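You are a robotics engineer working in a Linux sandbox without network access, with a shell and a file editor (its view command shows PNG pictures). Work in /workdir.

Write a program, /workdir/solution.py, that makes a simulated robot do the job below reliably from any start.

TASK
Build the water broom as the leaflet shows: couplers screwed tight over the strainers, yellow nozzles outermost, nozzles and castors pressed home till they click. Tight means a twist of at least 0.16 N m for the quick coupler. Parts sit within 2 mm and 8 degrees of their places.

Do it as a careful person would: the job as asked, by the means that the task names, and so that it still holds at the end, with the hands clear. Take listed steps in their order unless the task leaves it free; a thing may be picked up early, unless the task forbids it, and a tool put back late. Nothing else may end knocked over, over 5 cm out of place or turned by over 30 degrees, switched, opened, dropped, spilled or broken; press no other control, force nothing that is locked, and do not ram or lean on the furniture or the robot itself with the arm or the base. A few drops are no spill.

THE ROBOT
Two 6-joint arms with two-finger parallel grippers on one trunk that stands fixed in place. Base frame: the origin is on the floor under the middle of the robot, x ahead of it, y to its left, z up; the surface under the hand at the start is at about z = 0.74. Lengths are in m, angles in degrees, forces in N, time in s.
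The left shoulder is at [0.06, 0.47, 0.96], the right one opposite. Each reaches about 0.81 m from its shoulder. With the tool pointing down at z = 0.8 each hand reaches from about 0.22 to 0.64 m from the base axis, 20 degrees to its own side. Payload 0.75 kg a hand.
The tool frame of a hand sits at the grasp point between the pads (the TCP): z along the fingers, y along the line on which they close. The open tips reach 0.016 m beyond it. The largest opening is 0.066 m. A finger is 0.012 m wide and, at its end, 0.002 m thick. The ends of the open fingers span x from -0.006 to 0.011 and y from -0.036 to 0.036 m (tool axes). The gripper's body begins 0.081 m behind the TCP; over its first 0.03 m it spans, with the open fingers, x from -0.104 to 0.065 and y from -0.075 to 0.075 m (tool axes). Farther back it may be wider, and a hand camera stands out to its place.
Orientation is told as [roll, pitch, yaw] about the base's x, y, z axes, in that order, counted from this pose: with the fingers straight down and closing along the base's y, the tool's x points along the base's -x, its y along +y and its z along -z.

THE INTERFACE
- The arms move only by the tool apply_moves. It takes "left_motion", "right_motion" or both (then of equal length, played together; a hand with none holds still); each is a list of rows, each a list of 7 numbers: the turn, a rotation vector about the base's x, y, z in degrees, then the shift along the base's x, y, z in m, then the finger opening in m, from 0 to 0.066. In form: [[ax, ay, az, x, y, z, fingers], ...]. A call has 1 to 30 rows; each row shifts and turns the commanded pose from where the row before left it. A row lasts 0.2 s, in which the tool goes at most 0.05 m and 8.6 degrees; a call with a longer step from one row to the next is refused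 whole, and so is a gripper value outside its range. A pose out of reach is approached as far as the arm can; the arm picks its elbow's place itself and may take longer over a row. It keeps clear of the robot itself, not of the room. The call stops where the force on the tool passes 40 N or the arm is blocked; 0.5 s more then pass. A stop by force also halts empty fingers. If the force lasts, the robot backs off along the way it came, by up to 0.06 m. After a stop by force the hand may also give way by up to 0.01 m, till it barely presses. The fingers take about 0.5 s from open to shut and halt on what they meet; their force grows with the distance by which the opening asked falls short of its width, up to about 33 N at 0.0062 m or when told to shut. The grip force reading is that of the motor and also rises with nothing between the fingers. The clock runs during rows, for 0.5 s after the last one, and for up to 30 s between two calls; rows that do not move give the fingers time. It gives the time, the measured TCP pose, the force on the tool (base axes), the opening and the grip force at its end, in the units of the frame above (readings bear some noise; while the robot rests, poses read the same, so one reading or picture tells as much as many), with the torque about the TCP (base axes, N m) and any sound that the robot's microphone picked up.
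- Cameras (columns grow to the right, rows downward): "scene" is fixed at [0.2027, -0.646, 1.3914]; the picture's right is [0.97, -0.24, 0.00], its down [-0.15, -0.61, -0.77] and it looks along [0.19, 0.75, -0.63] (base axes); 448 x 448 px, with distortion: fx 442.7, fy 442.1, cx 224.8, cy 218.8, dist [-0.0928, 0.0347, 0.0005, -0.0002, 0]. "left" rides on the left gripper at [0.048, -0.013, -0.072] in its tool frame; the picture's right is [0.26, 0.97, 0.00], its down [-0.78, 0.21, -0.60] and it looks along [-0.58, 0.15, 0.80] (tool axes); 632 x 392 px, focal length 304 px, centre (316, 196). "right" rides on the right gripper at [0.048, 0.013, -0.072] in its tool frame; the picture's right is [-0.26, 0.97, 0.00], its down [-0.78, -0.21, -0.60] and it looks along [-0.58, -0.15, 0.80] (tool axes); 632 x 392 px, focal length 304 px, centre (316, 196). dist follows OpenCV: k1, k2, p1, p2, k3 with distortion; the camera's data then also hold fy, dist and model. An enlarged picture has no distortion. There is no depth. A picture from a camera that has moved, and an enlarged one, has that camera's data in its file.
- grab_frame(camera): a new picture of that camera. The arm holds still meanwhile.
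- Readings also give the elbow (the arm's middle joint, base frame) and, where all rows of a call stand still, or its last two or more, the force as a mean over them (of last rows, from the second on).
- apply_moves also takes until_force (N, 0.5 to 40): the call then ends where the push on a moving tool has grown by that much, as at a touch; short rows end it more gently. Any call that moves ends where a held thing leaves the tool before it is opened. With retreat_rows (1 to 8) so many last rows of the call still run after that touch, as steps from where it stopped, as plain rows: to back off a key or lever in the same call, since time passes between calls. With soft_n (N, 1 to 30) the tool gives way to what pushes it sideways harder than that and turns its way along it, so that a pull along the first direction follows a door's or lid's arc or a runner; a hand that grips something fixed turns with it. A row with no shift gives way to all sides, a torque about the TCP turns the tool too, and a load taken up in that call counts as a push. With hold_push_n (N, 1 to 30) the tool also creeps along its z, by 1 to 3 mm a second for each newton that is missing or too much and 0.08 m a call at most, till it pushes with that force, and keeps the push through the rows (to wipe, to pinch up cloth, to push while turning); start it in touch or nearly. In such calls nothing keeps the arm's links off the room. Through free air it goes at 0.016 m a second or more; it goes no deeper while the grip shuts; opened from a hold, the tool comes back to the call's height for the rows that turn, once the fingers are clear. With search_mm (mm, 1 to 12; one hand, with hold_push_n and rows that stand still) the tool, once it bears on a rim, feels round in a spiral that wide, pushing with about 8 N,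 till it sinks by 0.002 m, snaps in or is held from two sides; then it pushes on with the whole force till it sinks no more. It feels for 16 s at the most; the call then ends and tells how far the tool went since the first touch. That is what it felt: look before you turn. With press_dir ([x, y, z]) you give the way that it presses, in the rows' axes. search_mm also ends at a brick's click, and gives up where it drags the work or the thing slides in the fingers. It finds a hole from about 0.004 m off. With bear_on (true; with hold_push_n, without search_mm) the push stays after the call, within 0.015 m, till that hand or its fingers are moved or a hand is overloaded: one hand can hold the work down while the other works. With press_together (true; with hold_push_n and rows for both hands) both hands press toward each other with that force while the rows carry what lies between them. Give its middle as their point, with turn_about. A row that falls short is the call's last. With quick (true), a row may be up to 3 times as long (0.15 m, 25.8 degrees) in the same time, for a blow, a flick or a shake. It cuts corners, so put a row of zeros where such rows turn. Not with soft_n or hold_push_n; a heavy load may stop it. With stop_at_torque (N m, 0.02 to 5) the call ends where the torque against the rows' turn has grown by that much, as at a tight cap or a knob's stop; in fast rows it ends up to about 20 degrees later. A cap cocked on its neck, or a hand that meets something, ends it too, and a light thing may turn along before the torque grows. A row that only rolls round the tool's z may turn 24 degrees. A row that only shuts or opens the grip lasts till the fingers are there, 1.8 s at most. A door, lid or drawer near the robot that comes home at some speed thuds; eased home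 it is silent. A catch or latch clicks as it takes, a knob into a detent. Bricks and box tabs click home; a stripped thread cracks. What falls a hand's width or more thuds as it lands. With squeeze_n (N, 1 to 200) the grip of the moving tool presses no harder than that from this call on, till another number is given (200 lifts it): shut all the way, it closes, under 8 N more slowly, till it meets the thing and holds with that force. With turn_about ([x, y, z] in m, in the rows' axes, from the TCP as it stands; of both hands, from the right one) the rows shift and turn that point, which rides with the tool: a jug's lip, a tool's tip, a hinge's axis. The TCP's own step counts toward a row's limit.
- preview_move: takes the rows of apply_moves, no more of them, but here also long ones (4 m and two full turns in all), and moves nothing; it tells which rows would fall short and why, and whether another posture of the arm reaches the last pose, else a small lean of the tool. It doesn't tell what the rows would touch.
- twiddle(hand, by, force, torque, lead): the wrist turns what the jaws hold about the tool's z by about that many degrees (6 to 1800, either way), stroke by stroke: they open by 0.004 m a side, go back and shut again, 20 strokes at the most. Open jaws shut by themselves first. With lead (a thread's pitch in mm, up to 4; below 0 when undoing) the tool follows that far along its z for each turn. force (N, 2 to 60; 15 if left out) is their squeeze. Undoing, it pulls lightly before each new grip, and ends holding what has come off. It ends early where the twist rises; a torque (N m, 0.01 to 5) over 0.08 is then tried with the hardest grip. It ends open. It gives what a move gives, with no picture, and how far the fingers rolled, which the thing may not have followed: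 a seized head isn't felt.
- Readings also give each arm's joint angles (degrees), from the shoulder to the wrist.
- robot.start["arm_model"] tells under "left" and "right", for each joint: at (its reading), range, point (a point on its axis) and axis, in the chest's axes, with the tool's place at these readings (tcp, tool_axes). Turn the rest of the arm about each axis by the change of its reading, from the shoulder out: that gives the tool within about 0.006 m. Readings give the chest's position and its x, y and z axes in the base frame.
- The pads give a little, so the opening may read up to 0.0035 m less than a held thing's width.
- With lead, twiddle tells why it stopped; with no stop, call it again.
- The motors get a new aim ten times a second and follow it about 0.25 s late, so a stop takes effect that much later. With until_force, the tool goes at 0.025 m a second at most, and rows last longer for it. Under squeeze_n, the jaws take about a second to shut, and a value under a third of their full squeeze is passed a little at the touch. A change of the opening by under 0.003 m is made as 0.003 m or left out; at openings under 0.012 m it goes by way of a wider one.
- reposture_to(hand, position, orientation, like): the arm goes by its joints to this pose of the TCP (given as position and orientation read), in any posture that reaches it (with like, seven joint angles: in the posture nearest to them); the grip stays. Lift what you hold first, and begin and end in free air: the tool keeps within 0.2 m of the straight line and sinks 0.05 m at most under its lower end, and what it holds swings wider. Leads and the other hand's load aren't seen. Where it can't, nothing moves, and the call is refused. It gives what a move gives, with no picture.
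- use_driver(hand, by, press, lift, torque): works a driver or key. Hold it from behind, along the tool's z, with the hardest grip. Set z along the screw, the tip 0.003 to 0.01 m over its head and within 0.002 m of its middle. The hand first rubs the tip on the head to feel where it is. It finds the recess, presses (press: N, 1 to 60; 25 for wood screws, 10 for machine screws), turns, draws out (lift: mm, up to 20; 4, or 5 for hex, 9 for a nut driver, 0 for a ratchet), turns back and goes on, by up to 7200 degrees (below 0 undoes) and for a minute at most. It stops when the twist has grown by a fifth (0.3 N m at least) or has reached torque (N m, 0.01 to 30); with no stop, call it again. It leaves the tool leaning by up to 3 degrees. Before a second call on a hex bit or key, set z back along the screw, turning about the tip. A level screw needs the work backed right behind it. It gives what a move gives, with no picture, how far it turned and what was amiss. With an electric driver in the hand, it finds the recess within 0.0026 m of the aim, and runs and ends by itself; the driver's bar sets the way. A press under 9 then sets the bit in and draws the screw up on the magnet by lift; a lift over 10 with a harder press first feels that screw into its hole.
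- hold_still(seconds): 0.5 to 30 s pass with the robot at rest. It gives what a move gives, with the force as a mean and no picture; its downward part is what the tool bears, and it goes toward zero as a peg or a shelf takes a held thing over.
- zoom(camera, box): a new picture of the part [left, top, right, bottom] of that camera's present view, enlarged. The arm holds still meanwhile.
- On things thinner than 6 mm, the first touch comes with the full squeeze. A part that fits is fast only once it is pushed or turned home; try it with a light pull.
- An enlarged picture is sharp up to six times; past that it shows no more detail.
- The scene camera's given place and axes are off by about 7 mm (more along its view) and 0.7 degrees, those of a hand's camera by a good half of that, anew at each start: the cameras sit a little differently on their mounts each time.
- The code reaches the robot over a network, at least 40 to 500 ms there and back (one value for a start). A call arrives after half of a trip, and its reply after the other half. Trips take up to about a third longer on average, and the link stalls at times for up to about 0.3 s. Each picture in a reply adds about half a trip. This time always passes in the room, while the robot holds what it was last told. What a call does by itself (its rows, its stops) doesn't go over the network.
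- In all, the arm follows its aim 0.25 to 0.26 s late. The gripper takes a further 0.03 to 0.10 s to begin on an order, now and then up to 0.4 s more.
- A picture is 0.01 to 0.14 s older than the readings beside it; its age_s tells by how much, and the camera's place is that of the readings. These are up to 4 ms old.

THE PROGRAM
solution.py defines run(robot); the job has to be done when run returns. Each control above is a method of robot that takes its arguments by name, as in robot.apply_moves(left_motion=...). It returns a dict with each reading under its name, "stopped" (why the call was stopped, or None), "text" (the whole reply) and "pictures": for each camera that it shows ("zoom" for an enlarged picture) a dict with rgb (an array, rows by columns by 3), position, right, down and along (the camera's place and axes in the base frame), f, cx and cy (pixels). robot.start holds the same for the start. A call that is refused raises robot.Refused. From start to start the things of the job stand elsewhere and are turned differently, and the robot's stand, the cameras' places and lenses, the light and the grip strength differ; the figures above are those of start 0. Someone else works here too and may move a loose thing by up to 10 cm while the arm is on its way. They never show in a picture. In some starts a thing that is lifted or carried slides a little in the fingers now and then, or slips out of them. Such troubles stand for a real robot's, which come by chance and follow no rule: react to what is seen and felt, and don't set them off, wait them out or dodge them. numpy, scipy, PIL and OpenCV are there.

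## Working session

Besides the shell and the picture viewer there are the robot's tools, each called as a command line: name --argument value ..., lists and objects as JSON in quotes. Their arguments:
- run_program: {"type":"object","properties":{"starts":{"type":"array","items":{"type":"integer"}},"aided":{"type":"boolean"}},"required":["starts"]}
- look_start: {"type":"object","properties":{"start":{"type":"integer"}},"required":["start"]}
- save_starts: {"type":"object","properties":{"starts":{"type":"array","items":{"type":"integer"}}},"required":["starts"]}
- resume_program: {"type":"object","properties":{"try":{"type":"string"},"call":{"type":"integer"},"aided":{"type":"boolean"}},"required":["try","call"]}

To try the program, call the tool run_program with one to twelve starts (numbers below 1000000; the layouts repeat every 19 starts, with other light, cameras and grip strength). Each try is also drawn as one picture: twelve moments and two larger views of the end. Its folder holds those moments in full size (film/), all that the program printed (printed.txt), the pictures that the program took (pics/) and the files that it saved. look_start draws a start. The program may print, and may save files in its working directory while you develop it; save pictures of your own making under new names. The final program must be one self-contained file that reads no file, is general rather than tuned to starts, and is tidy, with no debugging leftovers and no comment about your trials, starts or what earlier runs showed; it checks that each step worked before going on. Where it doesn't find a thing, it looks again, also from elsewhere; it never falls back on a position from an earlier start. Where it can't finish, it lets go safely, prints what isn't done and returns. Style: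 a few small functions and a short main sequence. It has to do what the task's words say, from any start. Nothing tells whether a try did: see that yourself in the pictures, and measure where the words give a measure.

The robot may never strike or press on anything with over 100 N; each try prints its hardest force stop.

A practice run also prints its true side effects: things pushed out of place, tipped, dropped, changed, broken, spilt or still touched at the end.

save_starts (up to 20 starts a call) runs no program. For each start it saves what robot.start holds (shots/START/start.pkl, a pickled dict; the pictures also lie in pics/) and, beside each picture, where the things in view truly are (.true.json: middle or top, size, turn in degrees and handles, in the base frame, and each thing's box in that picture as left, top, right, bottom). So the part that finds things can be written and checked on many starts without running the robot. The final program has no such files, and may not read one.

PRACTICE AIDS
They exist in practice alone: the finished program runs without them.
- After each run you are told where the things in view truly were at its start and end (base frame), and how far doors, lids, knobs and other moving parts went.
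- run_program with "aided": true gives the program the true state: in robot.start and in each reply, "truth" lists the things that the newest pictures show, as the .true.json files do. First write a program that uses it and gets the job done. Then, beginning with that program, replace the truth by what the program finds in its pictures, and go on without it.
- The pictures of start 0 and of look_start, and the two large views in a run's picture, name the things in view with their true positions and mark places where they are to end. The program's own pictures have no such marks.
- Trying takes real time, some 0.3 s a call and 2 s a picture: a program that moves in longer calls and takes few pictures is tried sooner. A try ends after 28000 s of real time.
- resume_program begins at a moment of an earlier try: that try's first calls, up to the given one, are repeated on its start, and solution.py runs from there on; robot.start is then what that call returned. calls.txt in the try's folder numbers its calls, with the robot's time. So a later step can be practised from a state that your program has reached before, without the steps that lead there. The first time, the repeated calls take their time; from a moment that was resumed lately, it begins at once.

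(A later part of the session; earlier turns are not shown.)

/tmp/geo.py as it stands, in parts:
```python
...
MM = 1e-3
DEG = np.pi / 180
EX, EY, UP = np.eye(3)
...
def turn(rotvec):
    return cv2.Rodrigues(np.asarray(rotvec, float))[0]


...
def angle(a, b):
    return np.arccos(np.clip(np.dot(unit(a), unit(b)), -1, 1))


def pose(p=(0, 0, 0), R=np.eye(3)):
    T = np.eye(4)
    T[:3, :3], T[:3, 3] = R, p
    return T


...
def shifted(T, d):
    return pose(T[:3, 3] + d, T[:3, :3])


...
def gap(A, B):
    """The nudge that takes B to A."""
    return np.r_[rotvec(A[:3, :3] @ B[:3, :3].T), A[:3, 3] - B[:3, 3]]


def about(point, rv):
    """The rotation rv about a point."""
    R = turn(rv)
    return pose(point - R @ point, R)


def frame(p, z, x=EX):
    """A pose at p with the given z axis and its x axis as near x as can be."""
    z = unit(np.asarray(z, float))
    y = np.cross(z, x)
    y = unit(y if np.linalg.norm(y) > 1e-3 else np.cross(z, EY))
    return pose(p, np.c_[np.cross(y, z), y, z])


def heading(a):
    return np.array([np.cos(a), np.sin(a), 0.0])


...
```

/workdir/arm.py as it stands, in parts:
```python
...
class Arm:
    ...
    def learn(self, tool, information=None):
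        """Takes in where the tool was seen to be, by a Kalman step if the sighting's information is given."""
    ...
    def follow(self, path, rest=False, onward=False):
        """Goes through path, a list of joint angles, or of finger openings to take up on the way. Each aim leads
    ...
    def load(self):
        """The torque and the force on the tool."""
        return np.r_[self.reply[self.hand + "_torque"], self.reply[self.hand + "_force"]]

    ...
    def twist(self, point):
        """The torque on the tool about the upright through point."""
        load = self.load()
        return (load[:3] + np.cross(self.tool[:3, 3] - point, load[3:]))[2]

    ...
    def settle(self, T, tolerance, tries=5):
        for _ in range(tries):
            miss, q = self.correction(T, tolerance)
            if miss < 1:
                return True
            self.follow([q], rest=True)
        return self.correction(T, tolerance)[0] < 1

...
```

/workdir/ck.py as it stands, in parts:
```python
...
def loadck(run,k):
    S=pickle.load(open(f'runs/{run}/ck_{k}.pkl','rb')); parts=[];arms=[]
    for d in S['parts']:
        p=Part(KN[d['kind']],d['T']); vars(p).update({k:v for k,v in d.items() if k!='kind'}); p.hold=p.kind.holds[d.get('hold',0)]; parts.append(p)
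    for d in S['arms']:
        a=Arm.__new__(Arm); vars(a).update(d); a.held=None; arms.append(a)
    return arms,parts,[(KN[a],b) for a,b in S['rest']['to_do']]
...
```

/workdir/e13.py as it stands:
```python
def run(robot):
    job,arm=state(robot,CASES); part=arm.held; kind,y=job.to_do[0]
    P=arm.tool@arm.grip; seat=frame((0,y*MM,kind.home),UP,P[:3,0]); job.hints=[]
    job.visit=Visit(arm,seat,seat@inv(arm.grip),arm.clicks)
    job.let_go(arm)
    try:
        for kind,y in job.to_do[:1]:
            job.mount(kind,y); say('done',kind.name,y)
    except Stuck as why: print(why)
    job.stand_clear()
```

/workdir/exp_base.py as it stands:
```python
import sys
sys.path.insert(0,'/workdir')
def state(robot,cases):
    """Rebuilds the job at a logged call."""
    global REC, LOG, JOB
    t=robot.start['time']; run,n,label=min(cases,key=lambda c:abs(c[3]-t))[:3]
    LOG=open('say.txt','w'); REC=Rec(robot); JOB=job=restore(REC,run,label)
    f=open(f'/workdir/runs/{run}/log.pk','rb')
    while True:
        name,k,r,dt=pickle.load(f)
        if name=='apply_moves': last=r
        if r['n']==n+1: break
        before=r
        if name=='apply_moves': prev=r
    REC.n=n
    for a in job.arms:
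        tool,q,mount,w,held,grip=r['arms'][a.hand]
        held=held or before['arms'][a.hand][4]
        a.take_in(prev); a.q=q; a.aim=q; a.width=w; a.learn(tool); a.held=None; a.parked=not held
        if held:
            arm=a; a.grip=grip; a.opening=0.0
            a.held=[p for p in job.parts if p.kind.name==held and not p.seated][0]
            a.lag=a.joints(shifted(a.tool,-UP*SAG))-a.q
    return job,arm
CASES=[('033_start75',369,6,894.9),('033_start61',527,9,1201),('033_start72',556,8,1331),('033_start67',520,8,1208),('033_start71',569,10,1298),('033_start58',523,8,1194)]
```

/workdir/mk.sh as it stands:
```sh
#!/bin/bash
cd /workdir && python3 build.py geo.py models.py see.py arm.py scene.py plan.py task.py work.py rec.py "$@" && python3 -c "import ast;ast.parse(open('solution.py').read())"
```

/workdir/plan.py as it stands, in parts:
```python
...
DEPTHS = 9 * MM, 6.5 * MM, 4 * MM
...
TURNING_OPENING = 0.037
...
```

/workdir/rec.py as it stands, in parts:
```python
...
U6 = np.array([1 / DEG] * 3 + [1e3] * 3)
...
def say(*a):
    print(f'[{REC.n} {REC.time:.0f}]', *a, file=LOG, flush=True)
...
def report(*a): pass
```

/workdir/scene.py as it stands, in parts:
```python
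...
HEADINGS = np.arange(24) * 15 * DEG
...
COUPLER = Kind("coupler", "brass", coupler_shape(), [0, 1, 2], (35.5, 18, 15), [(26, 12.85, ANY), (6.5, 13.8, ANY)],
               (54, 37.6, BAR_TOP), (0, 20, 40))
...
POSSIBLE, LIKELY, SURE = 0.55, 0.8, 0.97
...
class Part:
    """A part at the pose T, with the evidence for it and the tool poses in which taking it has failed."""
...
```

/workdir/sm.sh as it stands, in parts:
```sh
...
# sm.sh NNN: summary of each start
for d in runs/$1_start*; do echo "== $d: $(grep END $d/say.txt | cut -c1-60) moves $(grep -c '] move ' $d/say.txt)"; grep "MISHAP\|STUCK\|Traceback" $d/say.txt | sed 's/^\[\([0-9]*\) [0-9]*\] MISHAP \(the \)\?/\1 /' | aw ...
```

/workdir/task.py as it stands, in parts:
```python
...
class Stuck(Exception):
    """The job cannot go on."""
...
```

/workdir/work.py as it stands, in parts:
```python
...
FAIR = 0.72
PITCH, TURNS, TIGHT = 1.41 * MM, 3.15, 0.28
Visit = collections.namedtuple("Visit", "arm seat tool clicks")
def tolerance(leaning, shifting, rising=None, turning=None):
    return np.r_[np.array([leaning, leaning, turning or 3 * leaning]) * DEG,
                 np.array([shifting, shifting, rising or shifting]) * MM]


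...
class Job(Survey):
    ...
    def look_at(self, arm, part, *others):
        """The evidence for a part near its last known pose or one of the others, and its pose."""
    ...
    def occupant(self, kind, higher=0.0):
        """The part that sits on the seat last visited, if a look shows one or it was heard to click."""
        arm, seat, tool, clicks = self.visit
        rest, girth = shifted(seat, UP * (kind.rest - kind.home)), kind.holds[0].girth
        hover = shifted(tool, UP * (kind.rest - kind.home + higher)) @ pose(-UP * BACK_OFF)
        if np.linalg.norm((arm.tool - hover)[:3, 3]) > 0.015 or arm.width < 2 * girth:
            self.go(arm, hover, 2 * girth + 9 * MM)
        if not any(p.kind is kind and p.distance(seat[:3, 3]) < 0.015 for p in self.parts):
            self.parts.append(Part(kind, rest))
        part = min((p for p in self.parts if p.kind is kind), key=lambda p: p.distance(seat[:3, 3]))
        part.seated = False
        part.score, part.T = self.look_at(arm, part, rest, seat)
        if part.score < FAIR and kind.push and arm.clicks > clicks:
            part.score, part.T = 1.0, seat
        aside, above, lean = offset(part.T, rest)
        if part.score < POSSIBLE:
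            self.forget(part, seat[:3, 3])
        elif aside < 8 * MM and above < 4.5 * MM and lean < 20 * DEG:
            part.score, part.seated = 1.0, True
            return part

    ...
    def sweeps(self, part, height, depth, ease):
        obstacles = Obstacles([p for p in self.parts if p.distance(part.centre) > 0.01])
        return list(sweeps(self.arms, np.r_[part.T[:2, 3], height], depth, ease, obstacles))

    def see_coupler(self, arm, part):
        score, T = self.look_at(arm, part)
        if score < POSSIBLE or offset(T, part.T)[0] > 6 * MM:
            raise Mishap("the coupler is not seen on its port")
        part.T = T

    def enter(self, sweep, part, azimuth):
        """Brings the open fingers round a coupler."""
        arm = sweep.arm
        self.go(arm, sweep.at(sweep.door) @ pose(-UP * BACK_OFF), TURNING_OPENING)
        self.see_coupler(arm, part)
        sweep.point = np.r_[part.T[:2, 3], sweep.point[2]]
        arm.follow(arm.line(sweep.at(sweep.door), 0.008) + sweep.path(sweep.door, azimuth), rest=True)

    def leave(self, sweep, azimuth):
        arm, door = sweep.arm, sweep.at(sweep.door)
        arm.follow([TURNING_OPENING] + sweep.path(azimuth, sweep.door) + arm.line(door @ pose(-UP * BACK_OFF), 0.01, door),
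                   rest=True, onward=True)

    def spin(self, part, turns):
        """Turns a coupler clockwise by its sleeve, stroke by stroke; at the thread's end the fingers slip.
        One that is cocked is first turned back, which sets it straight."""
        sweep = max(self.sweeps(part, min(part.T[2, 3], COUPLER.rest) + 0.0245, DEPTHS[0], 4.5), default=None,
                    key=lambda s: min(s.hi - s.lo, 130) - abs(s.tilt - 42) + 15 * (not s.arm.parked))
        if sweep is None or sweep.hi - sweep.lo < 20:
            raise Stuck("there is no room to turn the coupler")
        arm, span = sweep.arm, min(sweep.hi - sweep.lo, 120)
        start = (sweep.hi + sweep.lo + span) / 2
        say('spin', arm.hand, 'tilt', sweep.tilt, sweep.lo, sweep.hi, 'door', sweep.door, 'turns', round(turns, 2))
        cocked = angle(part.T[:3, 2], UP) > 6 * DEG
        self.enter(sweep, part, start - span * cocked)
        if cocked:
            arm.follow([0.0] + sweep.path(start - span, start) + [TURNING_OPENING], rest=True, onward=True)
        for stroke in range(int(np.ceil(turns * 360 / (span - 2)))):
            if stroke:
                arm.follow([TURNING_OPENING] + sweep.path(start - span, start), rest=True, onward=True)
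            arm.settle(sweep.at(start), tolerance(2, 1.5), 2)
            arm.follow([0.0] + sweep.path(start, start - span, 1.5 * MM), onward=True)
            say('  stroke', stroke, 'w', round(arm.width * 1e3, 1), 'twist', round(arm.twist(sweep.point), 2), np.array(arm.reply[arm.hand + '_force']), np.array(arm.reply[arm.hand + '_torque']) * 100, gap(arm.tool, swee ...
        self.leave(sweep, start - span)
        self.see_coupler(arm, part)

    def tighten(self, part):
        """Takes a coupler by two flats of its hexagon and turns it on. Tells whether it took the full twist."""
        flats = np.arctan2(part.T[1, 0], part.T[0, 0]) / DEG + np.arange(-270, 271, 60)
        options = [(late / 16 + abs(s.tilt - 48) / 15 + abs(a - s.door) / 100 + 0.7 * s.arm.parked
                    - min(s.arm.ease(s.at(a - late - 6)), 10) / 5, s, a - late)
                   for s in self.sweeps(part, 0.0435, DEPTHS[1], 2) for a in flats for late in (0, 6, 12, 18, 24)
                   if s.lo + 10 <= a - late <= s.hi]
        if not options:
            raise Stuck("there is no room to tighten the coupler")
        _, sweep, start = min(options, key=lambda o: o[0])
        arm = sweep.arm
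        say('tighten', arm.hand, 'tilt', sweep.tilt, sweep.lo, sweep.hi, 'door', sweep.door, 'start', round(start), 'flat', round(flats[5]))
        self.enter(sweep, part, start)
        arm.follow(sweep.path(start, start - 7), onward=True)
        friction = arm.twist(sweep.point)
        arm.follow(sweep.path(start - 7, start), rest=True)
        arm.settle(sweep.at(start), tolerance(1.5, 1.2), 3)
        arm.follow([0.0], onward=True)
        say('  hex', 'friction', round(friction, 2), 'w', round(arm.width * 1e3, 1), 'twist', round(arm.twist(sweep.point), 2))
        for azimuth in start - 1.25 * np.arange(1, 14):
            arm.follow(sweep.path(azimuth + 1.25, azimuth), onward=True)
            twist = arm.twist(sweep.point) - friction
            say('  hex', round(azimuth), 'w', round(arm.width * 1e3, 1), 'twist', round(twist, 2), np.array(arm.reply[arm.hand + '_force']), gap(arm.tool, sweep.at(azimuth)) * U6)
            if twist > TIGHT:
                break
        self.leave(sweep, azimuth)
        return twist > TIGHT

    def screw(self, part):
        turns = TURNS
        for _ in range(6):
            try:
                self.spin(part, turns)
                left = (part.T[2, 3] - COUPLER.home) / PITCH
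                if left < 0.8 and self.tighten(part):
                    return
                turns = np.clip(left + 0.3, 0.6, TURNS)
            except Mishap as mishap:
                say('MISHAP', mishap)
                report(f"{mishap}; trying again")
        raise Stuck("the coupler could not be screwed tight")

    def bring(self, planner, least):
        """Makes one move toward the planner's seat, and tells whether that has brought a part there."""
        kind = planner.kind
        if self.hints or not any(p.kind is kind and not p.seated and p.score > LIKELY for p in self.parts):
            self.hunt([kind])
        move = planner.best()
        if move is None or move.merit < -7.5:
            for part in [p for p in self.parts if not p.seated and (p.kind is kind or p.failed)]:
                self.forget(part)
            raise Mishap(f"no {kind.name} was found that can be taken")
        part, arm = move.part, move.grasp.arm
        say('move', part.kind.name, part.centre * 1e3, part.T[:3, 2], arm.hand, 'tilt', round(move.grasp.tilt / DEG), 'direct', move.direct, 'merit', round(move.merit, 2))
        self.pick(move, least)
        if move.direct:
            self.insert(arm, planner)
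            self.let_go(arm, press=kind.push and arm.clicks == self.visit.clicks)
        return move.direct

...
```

```bash
cd /workdir && for s in 58 69 75; do echo == $s; grep "\] spin\|\] tighten\|  hex\|look coupler.* 10\. *\] bench\|MISHAP" runs/033_start$s/say.txt | sed 's/  */ /g; s/\[ /[/g' | awk '/spin/{c++} c>=1' | cut -c1-118 | grep -v "hex -\?[0-9]* w.* twist -\?0.[01]" | head -$((s==69?32:16)); done
```

```text
== 58
[169 318] spin right tilt 42 8 80 door 40 turns 3.15
[172 322] look coupler 1.07 [0. -0.6 0.3 1.5 1. 0.2] at [1.5 -83.3 38.2] [-0.1 -0. 10. ] bench True 0.81 935 1 [0.1 -0
[229 471] look coupler 1.05 [0.1 -0.4 -1.2 -0.3 0.8 -3.8] at [1.1 -82.5 34.4] [-0.1 -0. 10. ] bench True 0.71 901 1 [0
[229 471] spin right tilt 42 12 80 door 40 turns 1.32
[232 475] look coupler 1.06 [-0.6 0.9 -0.2 -1.5 -1.1 0.1] at [-0.3 -83.6 34.5] [0.2 0.1 10. ] bench True 0.76 944 1 [-
[262 546] look coupler 1.06 [-0.4 0.2 -0.2 0.1 -0.1 -0.4] at [-0.2 -83.7 34.1] [0. 0.1 10. ] bench True 0.82 865 1 [0.
[262 546] tighten right tilt 38 12 80 door 40 start 59 flat 59
[265 550] look coupler 1.07 [-0.3 -0.1 0.1 0.3 0. -0.3] at [0.1 -83.6 33.8] [-0. 0.1 10. ] bench True 0.85 869 1 [-0.1
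[270 558] hex friction 0.07 w 23.6 twist -0.03
[271 559] hex 58 w 23.6 twist 0.33 [-4.2 -5.5 4.7] [-0.2 -0.4 0.5 0.6 0.2 0.8]
[296 603] look coupler 0.94 [2.9 4.1 5.8 -0.2 0.5 -0.8] at [1.1 -28.3 37.8] [-0.1 0. 10. ] bench True 0.64 662 12 [0.1
[296 603] spin left tilt 42 -96 16 door 0 turns 3.15
[299 610] look coupler 0.98 [0.4 -0.5 0.6 0.9 1.6 -0.8] at [0.9 -26.5 37. ] [-0.1 -0.1 10. ] bench True 0.71 983 1 [0.
[335 726] look coupler 0.94 [-0.2 -1.1 -0.7 -0.2 -0.8 -4. ] at [0.6 -27.3 33. ] [-0.2 0. 10. ] bench True 0.64 995 12 
[335 726] tighten left tilt 46 -68 -44 door -60 start -47 flat 13
[338 734] look coupler 0.88 [0.4 1.2 0.6 1.1 -1.4 0.2] at [1.7 -28.7 33.2] [0.2 -0.1 10. ] bench True 0.68 809 12 [0.5
== 69
[176 379] spin left tilt 42 -88 4 door -20 turns 3.15
[180 394] look coupler 1.07 [0.3 0.3 0.4 0.4 -0. -0.2] at [0.4 -28.1 38.4] [0. -0. 10.] bench True 0.73 752 1 [0. -0. 
[224 528] look coupler 1.05 [0.2 0.4 -3. 0.3 0.9 -5. ] at [0.7 -27.2 33.4] [0.1 -0. 10. ] bench False 0.61 803 12 [0.2
[224 528] tighten left tilt 50 -68 -56 door -64 start -56 flat 64
[227 536] look coupler 1.0 [-0.1 0.3 -0.1 0.2 -0.4 0.2] at [1. -27.6 33.6] [0.1 0. 10. ] bench True 0.67 772 12 [0. 0.
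[233 549] hex friction 0.04 w 23.7 twist -0.05
[234 550] hex -58 w 23.7 twist 0.35 [-4.2 4.2 2.4] [-0.2 0.2 0.2 -0.2 0.4 -1. ]
[274 633] look coupler 1.09 [0.2 0.1 -4.3 -0.2 0.2 -0.2] at [0.8 -84.1 37.6] [-0. 0. 10.] bench True 0.71 625 1 [-0.1 
[274 633] spin right tilt 38 -16 100 door 4 turns 3.15
[278 646] look coupler 1.1 [0.3 -0.8 0.3 0.7 0.2 -0.2] at [0.7 -84.1 37.4] [-0.1 -0.1 10. ] bench True 0.79 1045 1 [0.
[314 765] look coupler 1.09 [-2.4 -0.6 2.6 0.2 -0.3 6.8] at [0.9 -84.4 44.3] [-0.1 0.4 10. ] bench False 0.43 1025 12 
[314 765] spin right tilt 42 -12 96 door 4 turns 3.15
[317 772] look coupler 1.08 [-2.6 0.2 -0.4 0.6 0.8 1.5] at [1.5 -83.6 45.8] [0. 0.5 10. ] bench False 0.48 910 12 [0.6
[354 897] look coupler 1.1 [-0. -0.1 -0.3 -1.4 -0.7 -12.9] at [0.1 -84.3 32.9] [-0. 0. 10.] bench True 0.64 1014 12 [-
[354 897] tighten right tilt 38 -16 100 door 8 start 54 flat -6
[357 903] look coupler 1.08 [0. -0.4 -0.1 0.4 -0. 0.3] at [0.5 -84.3 33.2] [-0.1 0. 10. ] bench True 0.76 1011 1 [-0. 
[363 916] hex friction 0.08 w 23.7 twist 0.11
[364 917] hex 53 w 23.7 twist 0.33 [3.8 2.8 -1.9] [0.1 -0.8 0.3 -1. 2.3 0.2]
[407 1015] look coupler 0.84 [0.7 0.2 0.2 -0.4 -0.2 -0.6] at [0.7 27.4 37. ] [0. -0. 10.] bench False 0.62 635 12 [0.2
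[407 1015] spin left tilt 42 -100 24 door 0 turns 3.15
[410 1023] look coupler 1.03 [-0.1 0. -0. 0.8 0.6 0.4] at [0.8 28.7 37.5] [0. 0. 10.] bench True 0.69 844 12 [-0.1 -0.
[447 1149] look coupler 1.02 [-0.1 -0.3 -0.1 0.3 0.1 -4.4] at [1.1 28.7 33.1] [-0.1 0. 10. ] bench True 0.7 958 5 [-0.
[447 1149] tighten left tilt 46 -28 20 door 0 start 17 flat -37
[450 1154] look coupler 1.04 [-0.1 -0.6 -0.1 -0.2 -0. 0.1] at [1. 28.7 33.2] [-0.1 0. 10. ] bench True 0.82 973 1 [-0.
[455 1164] hex friction 0.04 w 24.4 twist 0.17
[456 1165] hex 16 w 24.7 twist 0.6 [3.9 -7. -1.5] [-0.3 -0.3 0.4 0.2 -0.4 -0.3]
[496 1241] look coupler 1.03 [0. -0.1 -0.1 -1.1 -0. -0. ] at [1.9 84.6 37.4] [-0.1 -0. 10. ] bench True 0.64 541 12 [0
[496 1241] spin left tilt 38 -108 44 door 0 turns 3.15
[499 1248] look coupler 1.05 [-0. -0.5 0.2 1.8 0.5 -0.6] at [1.8 84.8 36.9] [-0.1 0. 10. ] bench True 0.78 879 1 [-0.1
[529 1360] look coupler 1.03 [-0.1 0. -0.1 -0.1 0.2 -4.7] at [1.7 85.1 32.2] [0. 0. 10.] bench True 0.65 780 12 [-0.1 
[529 1360] tighten left tilt 46 -24 20 door 0 start 18 flat 18
[532 1366] look coupler 1.05 [-0.2 -0.7 -0.1 -0. -0.2 0.5] at [1.7 84.8 32.7] [-0.1 0. 10. ] bench True 0.77 843 1 [-0
== 75
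[150 307] spin left tilt 42 -92 8 door -12 turns 3.15
[153 312] look coupler 1.0 [-0. -0.1 -0.4 0.4 -0.1 -0.2] at [0.4 28. 38.1] [-0. 0. 10.] bench True 0.78 879 1 [-0.3 -0
[198 442] look coupler 0.96 [0.6 -0.9 2.2 0.7 -0. -0.3] at [1.1 28. 37.8] [-0.2 -0.1 10. ] bench True 0.76 598 2 [0.9 
[198 442] spin left tilt 42 -92 4 door -16 turns 3.15
[201 449] look coupler 1.01 [0. 0.8 0.6 -0.3 -0.1 -4.1] at [0.8 27.8 33.7] [0.1 0. 10. ] bench True 0.65 845 12 [-0.2 
[240 581] look coupler 1.01 [0.1 0.6 0. -0.3 0.1 0.1] at [0.5 27.9 33.8] [0.1 -0. 10. ] bench True 0.8 827 1 [0. -0.2 
[240 581] tighten left tilt 46 -72 -56 door -68 start -57 flat 9
[243 587] look coupler 0.93 [0.4 0.6 0.2 -0.2 0.2 -0.1] at [0.4 28.1 33.7] [0.1 -0.1 10. ] bench True 0.78 744 1 [0.3 
[249 598] hex friction 0.04 w 24.3 twist 0.27
[250 599] hex -58 w 24.3 twist 0.54 [6. -7. 0.2] [-0.4 0.1 1. 0.7 -0.3 0.4]
[272 639] look coupler 1.04 [0.3 0.4 0.1 -0.2 0.1 -0.3] at [0.1 -28.3 37.8] [-0.1 -0. 10. ] bench True 0.66 810 12 [0.
[272 639] spin right tilt 42 -8 92 door 12 turns 3.15
[276 654] look coupler 0.96 [-0.1 -0.8 -0.2 0.5 0.1 -0. ] at [0.5 -28. 37.8] [-0.1 0. 10. ] bench True 0.69 993 12 [0.
[316 782] look coupler 0.93 [0. -0.5 1.4 0.5 -1.1 -4.3] at [1. -29.1 33.4] [-0.1 -0. 10. ] bench False 0.61 1006 12 [-
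[316 782] tighten right tilt 46 -8 36 door 16 start 18 flat 18
[319 788] look coupler 0.94 [0.3 -0.3 0.2 -0.5 0.1 -0.2] at [0.4 -29. 33.2] [-0.1 -0.1 10. ] bench True 0.68 935 12 [0
```

```bash
cd /workdir && cat > rp.py <<'E'
from ck import *
import work, scene, task
def records(run):
    f=open(f'runs/{run}/log.pk','rb'); out={}
    while True:
        try: name,k,r,dt=pickle.load(f)
        except EOFError: return out
        out[r['n']]=(name,k,r)
class Fake:
    def __init__(s,R,n): s.R=R; s.n=n
    def nxt(s,**k):
        r=dict(s.R[s.n][2]); s.n+=1
        r['pictures']={c:dict(p,rgb=cv2.imdecode(p['jpg'],1)) for c,p in r['pictures'].items()}
        return r
    grab_frame=zoom=nxt
def at(run,n,ckrun,label,hand):
    R=records(run); arms,parts,todo=loadck(ckrun,label); arm=[a for a in arms if a.hand==hand][0]
    tool,q,mount,w,held,grip=R[n][2]['arms'][hand]; arm.q=q; arm.width=w; arm.learn(tool); arm.robot=Fake(R,n)
    job=Job.__new__(Job); job.arms=arms; job.parts=parts; job.hints=[]
    return job,arm,R
work.say=task.say=lambda *a: print(*a)
work.U6=task.U6=np.array([1 / DEG] * 3 + [1e3] * 3)
E
cat > t40.py <<'E'
from rp import *
for run,n in (('038_start75',372),('033_start75',371),('033_start75',374),('038_start75',375)):
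  for cock in (0,1):
    job,arm,R=at(run,n,'033_start75',6,'left')
    rest=pose((0,0.0843,COUPLER.rest)); part=Part(COUPLER,pose((0.006,0.084,0.0406),turn(EY*3.5*DEG))); job.parts.append(part)
    others=[rest,shifted(rest,UP*(COUPLER.home-COUPLER.rest))]+[shifted(about(rest[:3,3],heading(a)*12*DEG)@rest,UP*2*MM) for a in HEADINGS[::6]]*cock
    t=time.time(); s,T=job.look_at(arm,part,*others); print('==',run,n,cock,round(s,2),T[:3,3]*1e3,T[:3,2]*10,round(time.time()-t,1))
E
export OMP_NUM_THREADS=1 OPENBLAS_NUM_THREADS=1; python3 t40.py | grep ==
```

```text
== 038_start75 372 0 0.85 [10.2 82.2 33.5] [ 3.4 -0.2  9.4] 4.9
== 038_start75 372 1 0.99 [ 0.2 84.1 39.9] [ 2.2 -0.1  9.7] 1.3
== 033_start75 371 0 0.76 [ 2.6 84.8 39.9] [ 1.2 -0.3  9.9] 6.2
== 033_start75 371 1 0.95 [ 1.  84.2 39.6] [ 2.1 -0.1  9.8] 2.6
== 033_start75 374 0 0.8 [ 2.1 85.8 38.4] [ 1.8 -0.4  9.8] 2.1
== 033_start75 374 1 1.03 [ 0.2 84.9 39.3] [ 2.2 -0.1  9.7] 2.8
== 038_start75 375 0 1.0 [ 0.5 84.8 39.6] [ 2.2 -0.   9.8] 6.5
== 038_start75 375 1 1.0 [ 0.4 84.8 39.7] [ 2.2 -0.   9.7] 3.3
```

```bash
cd /workdir && python3 - <<'E'
s=open('work.py').read()
s=s.replace("PITCH, TURNS, TIGHT = 1.41 * MM, 3.15, 0.28","PITCH, TURNS = 1.41 * MM, 3.3\nSNUG, TIGHT = 0.21, 0.28")
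s=s.replace('''        part.score, part.T = self.look_at(arm, part, rest, seat)
''','''        cocked = [shifted(about(rest[:3, 3], heading(a) * 12 * DEG) @ rest, UP * 2 * MM) for a in HEADINGS[::6]]
        part.score, part.T = self.look_at(arm, part, rest, seat, *cocked)
''')
s=s.replace('''        score, T = self.look_at(arm, part)
        if score < POSSIBLE or offset''','''        score, T = self.look_at(arm, part, frame(part.T[:3, 3], UP, part.T[:3, 0]))
        if score < POSSIBLE or offset''')
a=s.index("    def spin(self"); b=s.index("    def tighten(self")
s=s[:a]+'''    def stroke(self, sweep, start, span):
        """Grips a coupler's sleeve and turns it clockwise bit by bit. Gives where that ended, and if the twist rose."""
        arm, path = sweep.arm, [0.0] + sweep.path(start, start - span, 1.5 * MM)
        arm.settle(sweep.at(start), tolerance(2, 1.5), 2)
        for steps in np.array_split(np.arange(len(path)), max(len(path) // 4, 1)):
            arm.follow([path[k] for k in steps], onward=True)
            say('  stroke', steps[-1], 'w', round(arm.width * 1e3, 1), 'twist', round(arm.twist(sweep.point), 2), np.array(arm.reply[arm.hand + '_force']), np.array(arm.reply[arm.hand + '_torque']) * 100, gap(arm.tool, sweep.at(start - span * steps[-1] / (len(path) - 1))) * U6)
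            snug = arm.twist(sweep.point) > SNUG
            if snug or arm.width < COUPLER.holds[0].girth * 1.7:
                break
        return start - span * steps[-1] / (len(path) - 1), snug

    def spin(self, part, turns, jammed):
        """Runs a coupler down its thread, and tells whether the twist rose. One that is jammed or cocked is first
        turned back, which sets it straight."""
        sweep = max(self.sweeps(part, min(part.T[2, 3], COUPLER.rest) + 0.0245, DEPTHS[0], 4.5), default=None,
                    key=lambda s: min(s.hi - s.lo, 130) - abs(s.tilt - 42) + 15 * (not s.arm.parked))
        if sweep is None or sweep.hi - sweep.lo < 20:
            raise Stuck("there is no room to turn the coupler")
        arm, span = sweep.arm, min(sweep.hi - sweep.lo, 120)
        start = (sweep.hi + sweep.lo + span) / 2
        say('spin', arm.hand, 'tilt', sweep.tilt, sweep.lo, sweep.hi, 'door', sweep.door, 'turns', round(turns, 2))
        azimuth = start - span * (jammed or angle(part.T[:3, 2], UP) > 6 * DEG)
        self.enter(sweep, part, azimuth)
        if azimuth < start:
            arm.follow([0.0] + sweep.path(azimuth, start) + [TURNING_OPENING], rest=True, onward=True)
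        for count in range(int(np.ceil(turns * 360 / (span - 2)))):
            if count:
                arm.follow([TURNING_OPENING] + sweep.path(azimuth, start), rest=True, onward=True)
            azimuth, snug = self.stroke(sweep, start, span)
            if snug:
                break
        self.leave(sweep, azimuth)
        self.see_coupler(arm, part)
        return snug

'''+s[b:]
a=s.index("    def screw(self"); b=s.index("    def bring(self")
s=s[:a]+'''    def screw(self, part):
        left, snug = TURNS, False
        for _ in range(8):
            try:
                snug = self.spin(part, np.clip(left + 0.3, 0.6, TURNS), snug and left > 2.5)
                left = (part.T[2, 3] - COUPLER.home) / PITCH
                if left < (1.3 if snug else 0.6) and self.tighten(part):
                    return
            except Mishap as mishap:
                say('MISHAP', mishap)
                report(f"{mishap}; trying again")
        raise Stuck("the coupler could not be screwed tight")

'''+s[b:]
open('work.py','w').write(s)
E
./mk.sh exp_base.py e13.py
```

```text
(no output)
```

resume_program --try "033_start75" --call 369

```text
start 75: the program ran to its end; ended at 1062 s after 74 calls; force stops 0; side effects: none; picture: runs/039_start75/film.png
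truly, at the start (base frame, m): jet strainer middle [0.54, -0.233, 0.75], turned -140.0 degrees; jet strainer middle [0.365, 0.005, 0.75], turned -126.0 degrees; jet strainer middle [0.496, 0.29, 0.75], turned -73.0 degrees; jet strainer middle [0.574, -0.23, 0.75], turned 96.0 degrees; height spacer middle [0.5, -0.144, 0.747], turned -65.0 degrees; height spacer middle [0.45, 0.075, 0.764], turned -63.0 degrees; quick coupler middle [0.407, 0.274, 0.753], turned 54.0 degrees; quick coupler middle [0.41, -0.182, 0.77], turned -128.0 degrees; quick coupler middle [0.3, 0.153, 0.753], turned -117.0 degrees; quick coupler middle [0.491, -0.284, 0.753], turned -167.0 degrees; yellow nozzle middle [0.326, -0.106, 0.75], turned -31.0 degrees; green nozzle middle [0.287, -0.013, 0.75], turned -23.0 degrees; green nozzle middle [0.282, -0.263, 0.75], turned -144.0 degrees; yellow nozzle middle [0.354, -0.297, 0.75], turned -74.0 degrees; swivel castor middle [0.442, 0.157, 0.769], turned 136.0 degrees; swivel castor middle [0.449, -0.005, 0.752], turned 46.0 degrees
truly, at the end (base frame, m): height spacer middle [0.5, -0.144, 0.747], turned -65.0 degrees; height spacer middle [0.45, 0.075, 0.764], turned -63.0 degrees; quick coupler middle [0.549, -0.032, 0.792], turned 168.0 degrees; quick coupler middle [0.41, -0.182, 0.77], turned -128.0 degrees; quick coupler middle [0.549, 0.024, 0.792], turned 159.0 degrees; quick coupler middle [0.549, 0.08, 0.792], turned -173.0 degrees; yellow nozzle middle [0.326, -0.106, 0.75], turned -31.0 degrees; green nozzle middle [0.287, -0.013, 0.75], turned -23.0 degrees; green nozzle middle [0.282, -0.263, 0.75], turned -144.0 degrees; yellow nozzle middle [0.354, -0.297, 0.75], turned -74.0 degrees; swivel castor middle [0.442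, 0.157, 0.769], turned 136.0 degrees; swivel castor middle [0.449, -0.005, 0.752], turned 46.0 degrees; scrap dish middle [0.385, 0.38, 0.752], turned -90.0 degrees
```

```bash
cd /workdir; grep -v "  go \|TEXT stopped" runs/039_start75/say.txt | sed 's/  */ /g; s/\[ /[/g; s/ \]/]/g' | cut -c1-130 | head -70
```

```text
[373 900] look coupler 0.99 [0.4 9.4 -1. -5.9 0.1 -0.6] at [0.2 84.1 40.] [2.2 -0.1 9.7] bench True 0.74 308 1 [-0.2 -0.4 -0.3 0.2
[373 900] spin left tilt 38 -104 24 door 0 turns 3.3
[376 905] look coupler 1.0 [-0.2 -0.3 -0.6 0.2 0.1 -0.2] at [0.4 84.2 39.8] [2.2 -0.1 9.8] bench True 0.77 887 1 [-0.3 -0.7 -0.3 -
[381 922] stroke 4 w 24.3 twist 0.09 [3.3 -3.8 0.] [12. -8. 8.] [0.2 0.8 0.1 0.9 1.1 -2.3]
[382 924] stroke 8 w 24.3 twist 0.04 [3.5 -3.6 -0.9] [17. -15. 5.] [-0.2 1.3 -0.1 1.7 1.3 -2.5]
[383 925] stroke 12 w 24.0 twist 0.03 [-1.7 0.9 0.3] [12. -25. 2.] [-0.2 1.9 -0.2 0.4 0.1 -2.2]
[384 927] stroke 16 w 24.0 twist 0.11 [-4.6 1.2 1.5] [-14. -24. 9.] [0.5 2.4 0.2 0.8 -0.6 -2.2]
[388 937] stroke 4 w 24.3 twist 0.04 [4.9 -5.2 -1.4] [25. -6. 4.] [-0.6 0.8 -0.3 1.9 0.9 0.2]
[389 939] stroke 8 w 24.3 twist 0.03 [4.2 -2.8 -3.4] [21. -32. 4.] [-0.8 1.8 -0.8 1.6 0.8 -0.2]
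[390 940] stroke 12 w 24.3 twist 0.08 [0.5 -1.6 -0.8] [9. -43. 8.] [-0.4 2.2 -0.4 -0.1 -0.4 0.2]
[391 942] stroke 16 w 24.3 twist 0.13 [-5.3 2.4 0.2] [3. -25. 11.] [0.6 2.9 -0.3 0.8 -0.9 0.5]
[393 949] stroke 4 w 24.3 twist 0.06 [1.7 -2.7 -0.7] [27. -4. 6.] [-0.4 0.6 -0. 2.1 0.7 -0.2]
[394 951] stroke 8 w 24.3 twist 0.04 [4.1 -3.3 -3.9] [25. -29. 5.] [-0.5 1.7 -0.6 1.8 0. -0.6]
[395 952] stroke 12 w 24.3 twist 0.06 [-0.3 -0.2 0.3] [15. -36. 6.] [-0.3 2.4 -0.3 0.8 -0.3 -0.]
[396 954] stroke 16 w 24.3 twist 0.15 [-5.2 2.8 1.8] [-4. -23. 13.] [0.7 3.1 -0.6 1.6 -1.4 0.3]
[399 963] stroke 4 w 24.3 twist 0.06 [3.2 -3.8 0.4] [28. -11. 6.] [-0.3 0.5 0. 2. 1. 1.7]
[400 964] stroke 8 w 24.3 twist -0.0 [4.5 -3. -2.3] [36. -18. 1.] [-0.2 1.4 -0.6 2.8 0.7 1.4]
[401 966] stroke 12 w 24.3 twist 0.05 [-1. -0.2 -0.7] [21. -32. 5.] [-0.5 1.9 -0.5 0.9 -0.2 1.8]
[402 967] stroke 16 w 24.3 twist 0.1 [-4.2 1.4 1.9] [1. -21. 8.] [0.1 2.4 -0.1 1.8 -1.1 1.8]
[404 974] stroke 4 w 24.3 twist 0.08 [2.5 -4.1 -0.7] [29. -9. 7.] [-0.3 0.4 0.1 1.2 0.3 -0.2]
[405 976] stroke 8 w 24.3 twist 0.01 [3.8 -2.9 -1.] [31. -33. 2.] [-0.5 1.5 -0.7 1.7 0.3 -0.4]
[406 978] stroke 12 w 24.3 twist 0.06 [-0.8 -0.5 1.] [18. -35. 6.] [-0.3 1.8 -0.3 0.4 -0.1 -0.2]
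[407 979] stroke 16 w 24.3 twist 0.14 [-4.8 1.8 1.1] [-9. -27. 12.] [0.2 3. -0.3 1.9 -0.8 0.3]
[409 986] stroke 4 w 24.0 twist 0.1 [4.3 -3.7 -1.2] [22. -14. 10.] [-0.5 0.4 -0.2 2.3 0.2 -0.5]
[410 988] stroke 8 w 24.3 twist -0.01 [5. -3.7 -1.5] [30. -17. 0.] [-0.7 1.1 -0.5 2.9 -0.5 -0.8]
[411 989] stroke 12 w 24.3 twist 0.07 [-1. -0.5 -0.4] [14. -42. 7.] [-0.3 1.8 -0.4 0.3 -1.2 -0.6]
[412 991] stroke 16 w 24.3 twist 0.06 [-3.8 0.6 -0.3] [-8. -29. 5.] [0.4 2.8 -0.1 0.8 -1.7 -0.]
[414 998] stroke 4 w 24.0 twist 0.03 [3.4 -3.6 -0.1] [33. -5. 3.] [-0.2 0.4 0. 2.8 0.9 1.3]
[415 1000] stroke 8 w 24.3 twist 0.01 [2.7 -3. -2.8] [29. -24. 2.] [-0.7 1.3 -0.8 2.9 0.1 1.1]
[416 1001] stroke 12 w 24.3 twist 0.03 [-1.9 0.3 1.4] [18. -35. 2.] [-0.6 1.7 -0.4 1.4 -1.3 1.3]
[417 1003] stroke 16 w 24.3 twist 0.08 [-4.6 0.9 1.5] [-14. -22. 7.] [0.3 2.7 -0.2 2.1 -2.3 1.8]
[419 1010] stroke 4 w 24.3 twist 0.05 [2.1 -3.4 -0.6] [33. -7. 5.] [-0.1 0.6 0. 2.3 0.6 -0.5]
[420 1012] stroke 8 w 24.3 twist 0.0 [2.5 -2. 0.7] [33. -8. 1.] [-0.5 1.6 -0.8 2.8 0.2 -0.8]
[421 1013] stroke 12 w 24.3 twist 0.02 [-1.3 0.4 0.1] [18. -25. 2.] [-0.3 2.2 -0.5 1.3 -1.4 -0.2]
[422 1015] stroke 16 w 24.3 twist 0.11 [-2.7 0.3 -0.3] [-16. -35. 10.] [0.5 2.6 -0.2 1.7 -2. -0.3]
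[424 1022] stroke 4 w 24.0 twist 0.03 [0.8 -1.9 1.3] [36. -5. 3.] [-0.1 0.5 0.1 3.1 0.5 0.4]
[425 1023] stroke 8 w 24.3 twist 0.02 [3.8 -2.8 -1.8] [35. -15. 3.] [-0.6 1.5 -0.6 3.5 -0.3 0.1]
[426 1025] stroke 12 w 24.3 twist 0.04 [-0.8 -0.7 0.2] [21. -30. 4.] [-0.4 2.2 -0.5 1.7 -1.6 0.4]
[427 1026] stroke 16 w 24.3 twist 0.35 [-3.9 1.2 1.2] [-3. -20. 34.] [0.5 3.1 0.3 2.4 -2.1 0.8]
[430 1032] look coupler 1.03 [1.4 -12.8 17.4 0.5 0. -6.8] at [0.9 84.2 33.] [-0.1 0. 10.] bench True 0.62 881 12 [0.1 0.1 0. 0.6 -
[430 1032] tighten left tilt 50 -96 -72 door -72 start -83 flat 37
[433 1040] look coupler 0.84 [0.2 1.1 -0. 0.1 -1.5 -0.4] at [1.1 82.7 32.6] [0.1 -0. 10.] bench True 0.72 714 1 [0.3 0.8 -0.1 1.7 
[440 1053] hex friction 0.08 w 23.5 twist -0.08
[441 1054] hex -84 w 23.5 twist 0.29 [-0.8 -0.2 0.7] [0.3 0.2 0.9 0.3 1.7 -1.2]
[442 1057] done coupler 84.3
```

```bash
cd /workdir && ./mk.sh main.py && tail -3 solution.py
```

```text
RESUME = None
```

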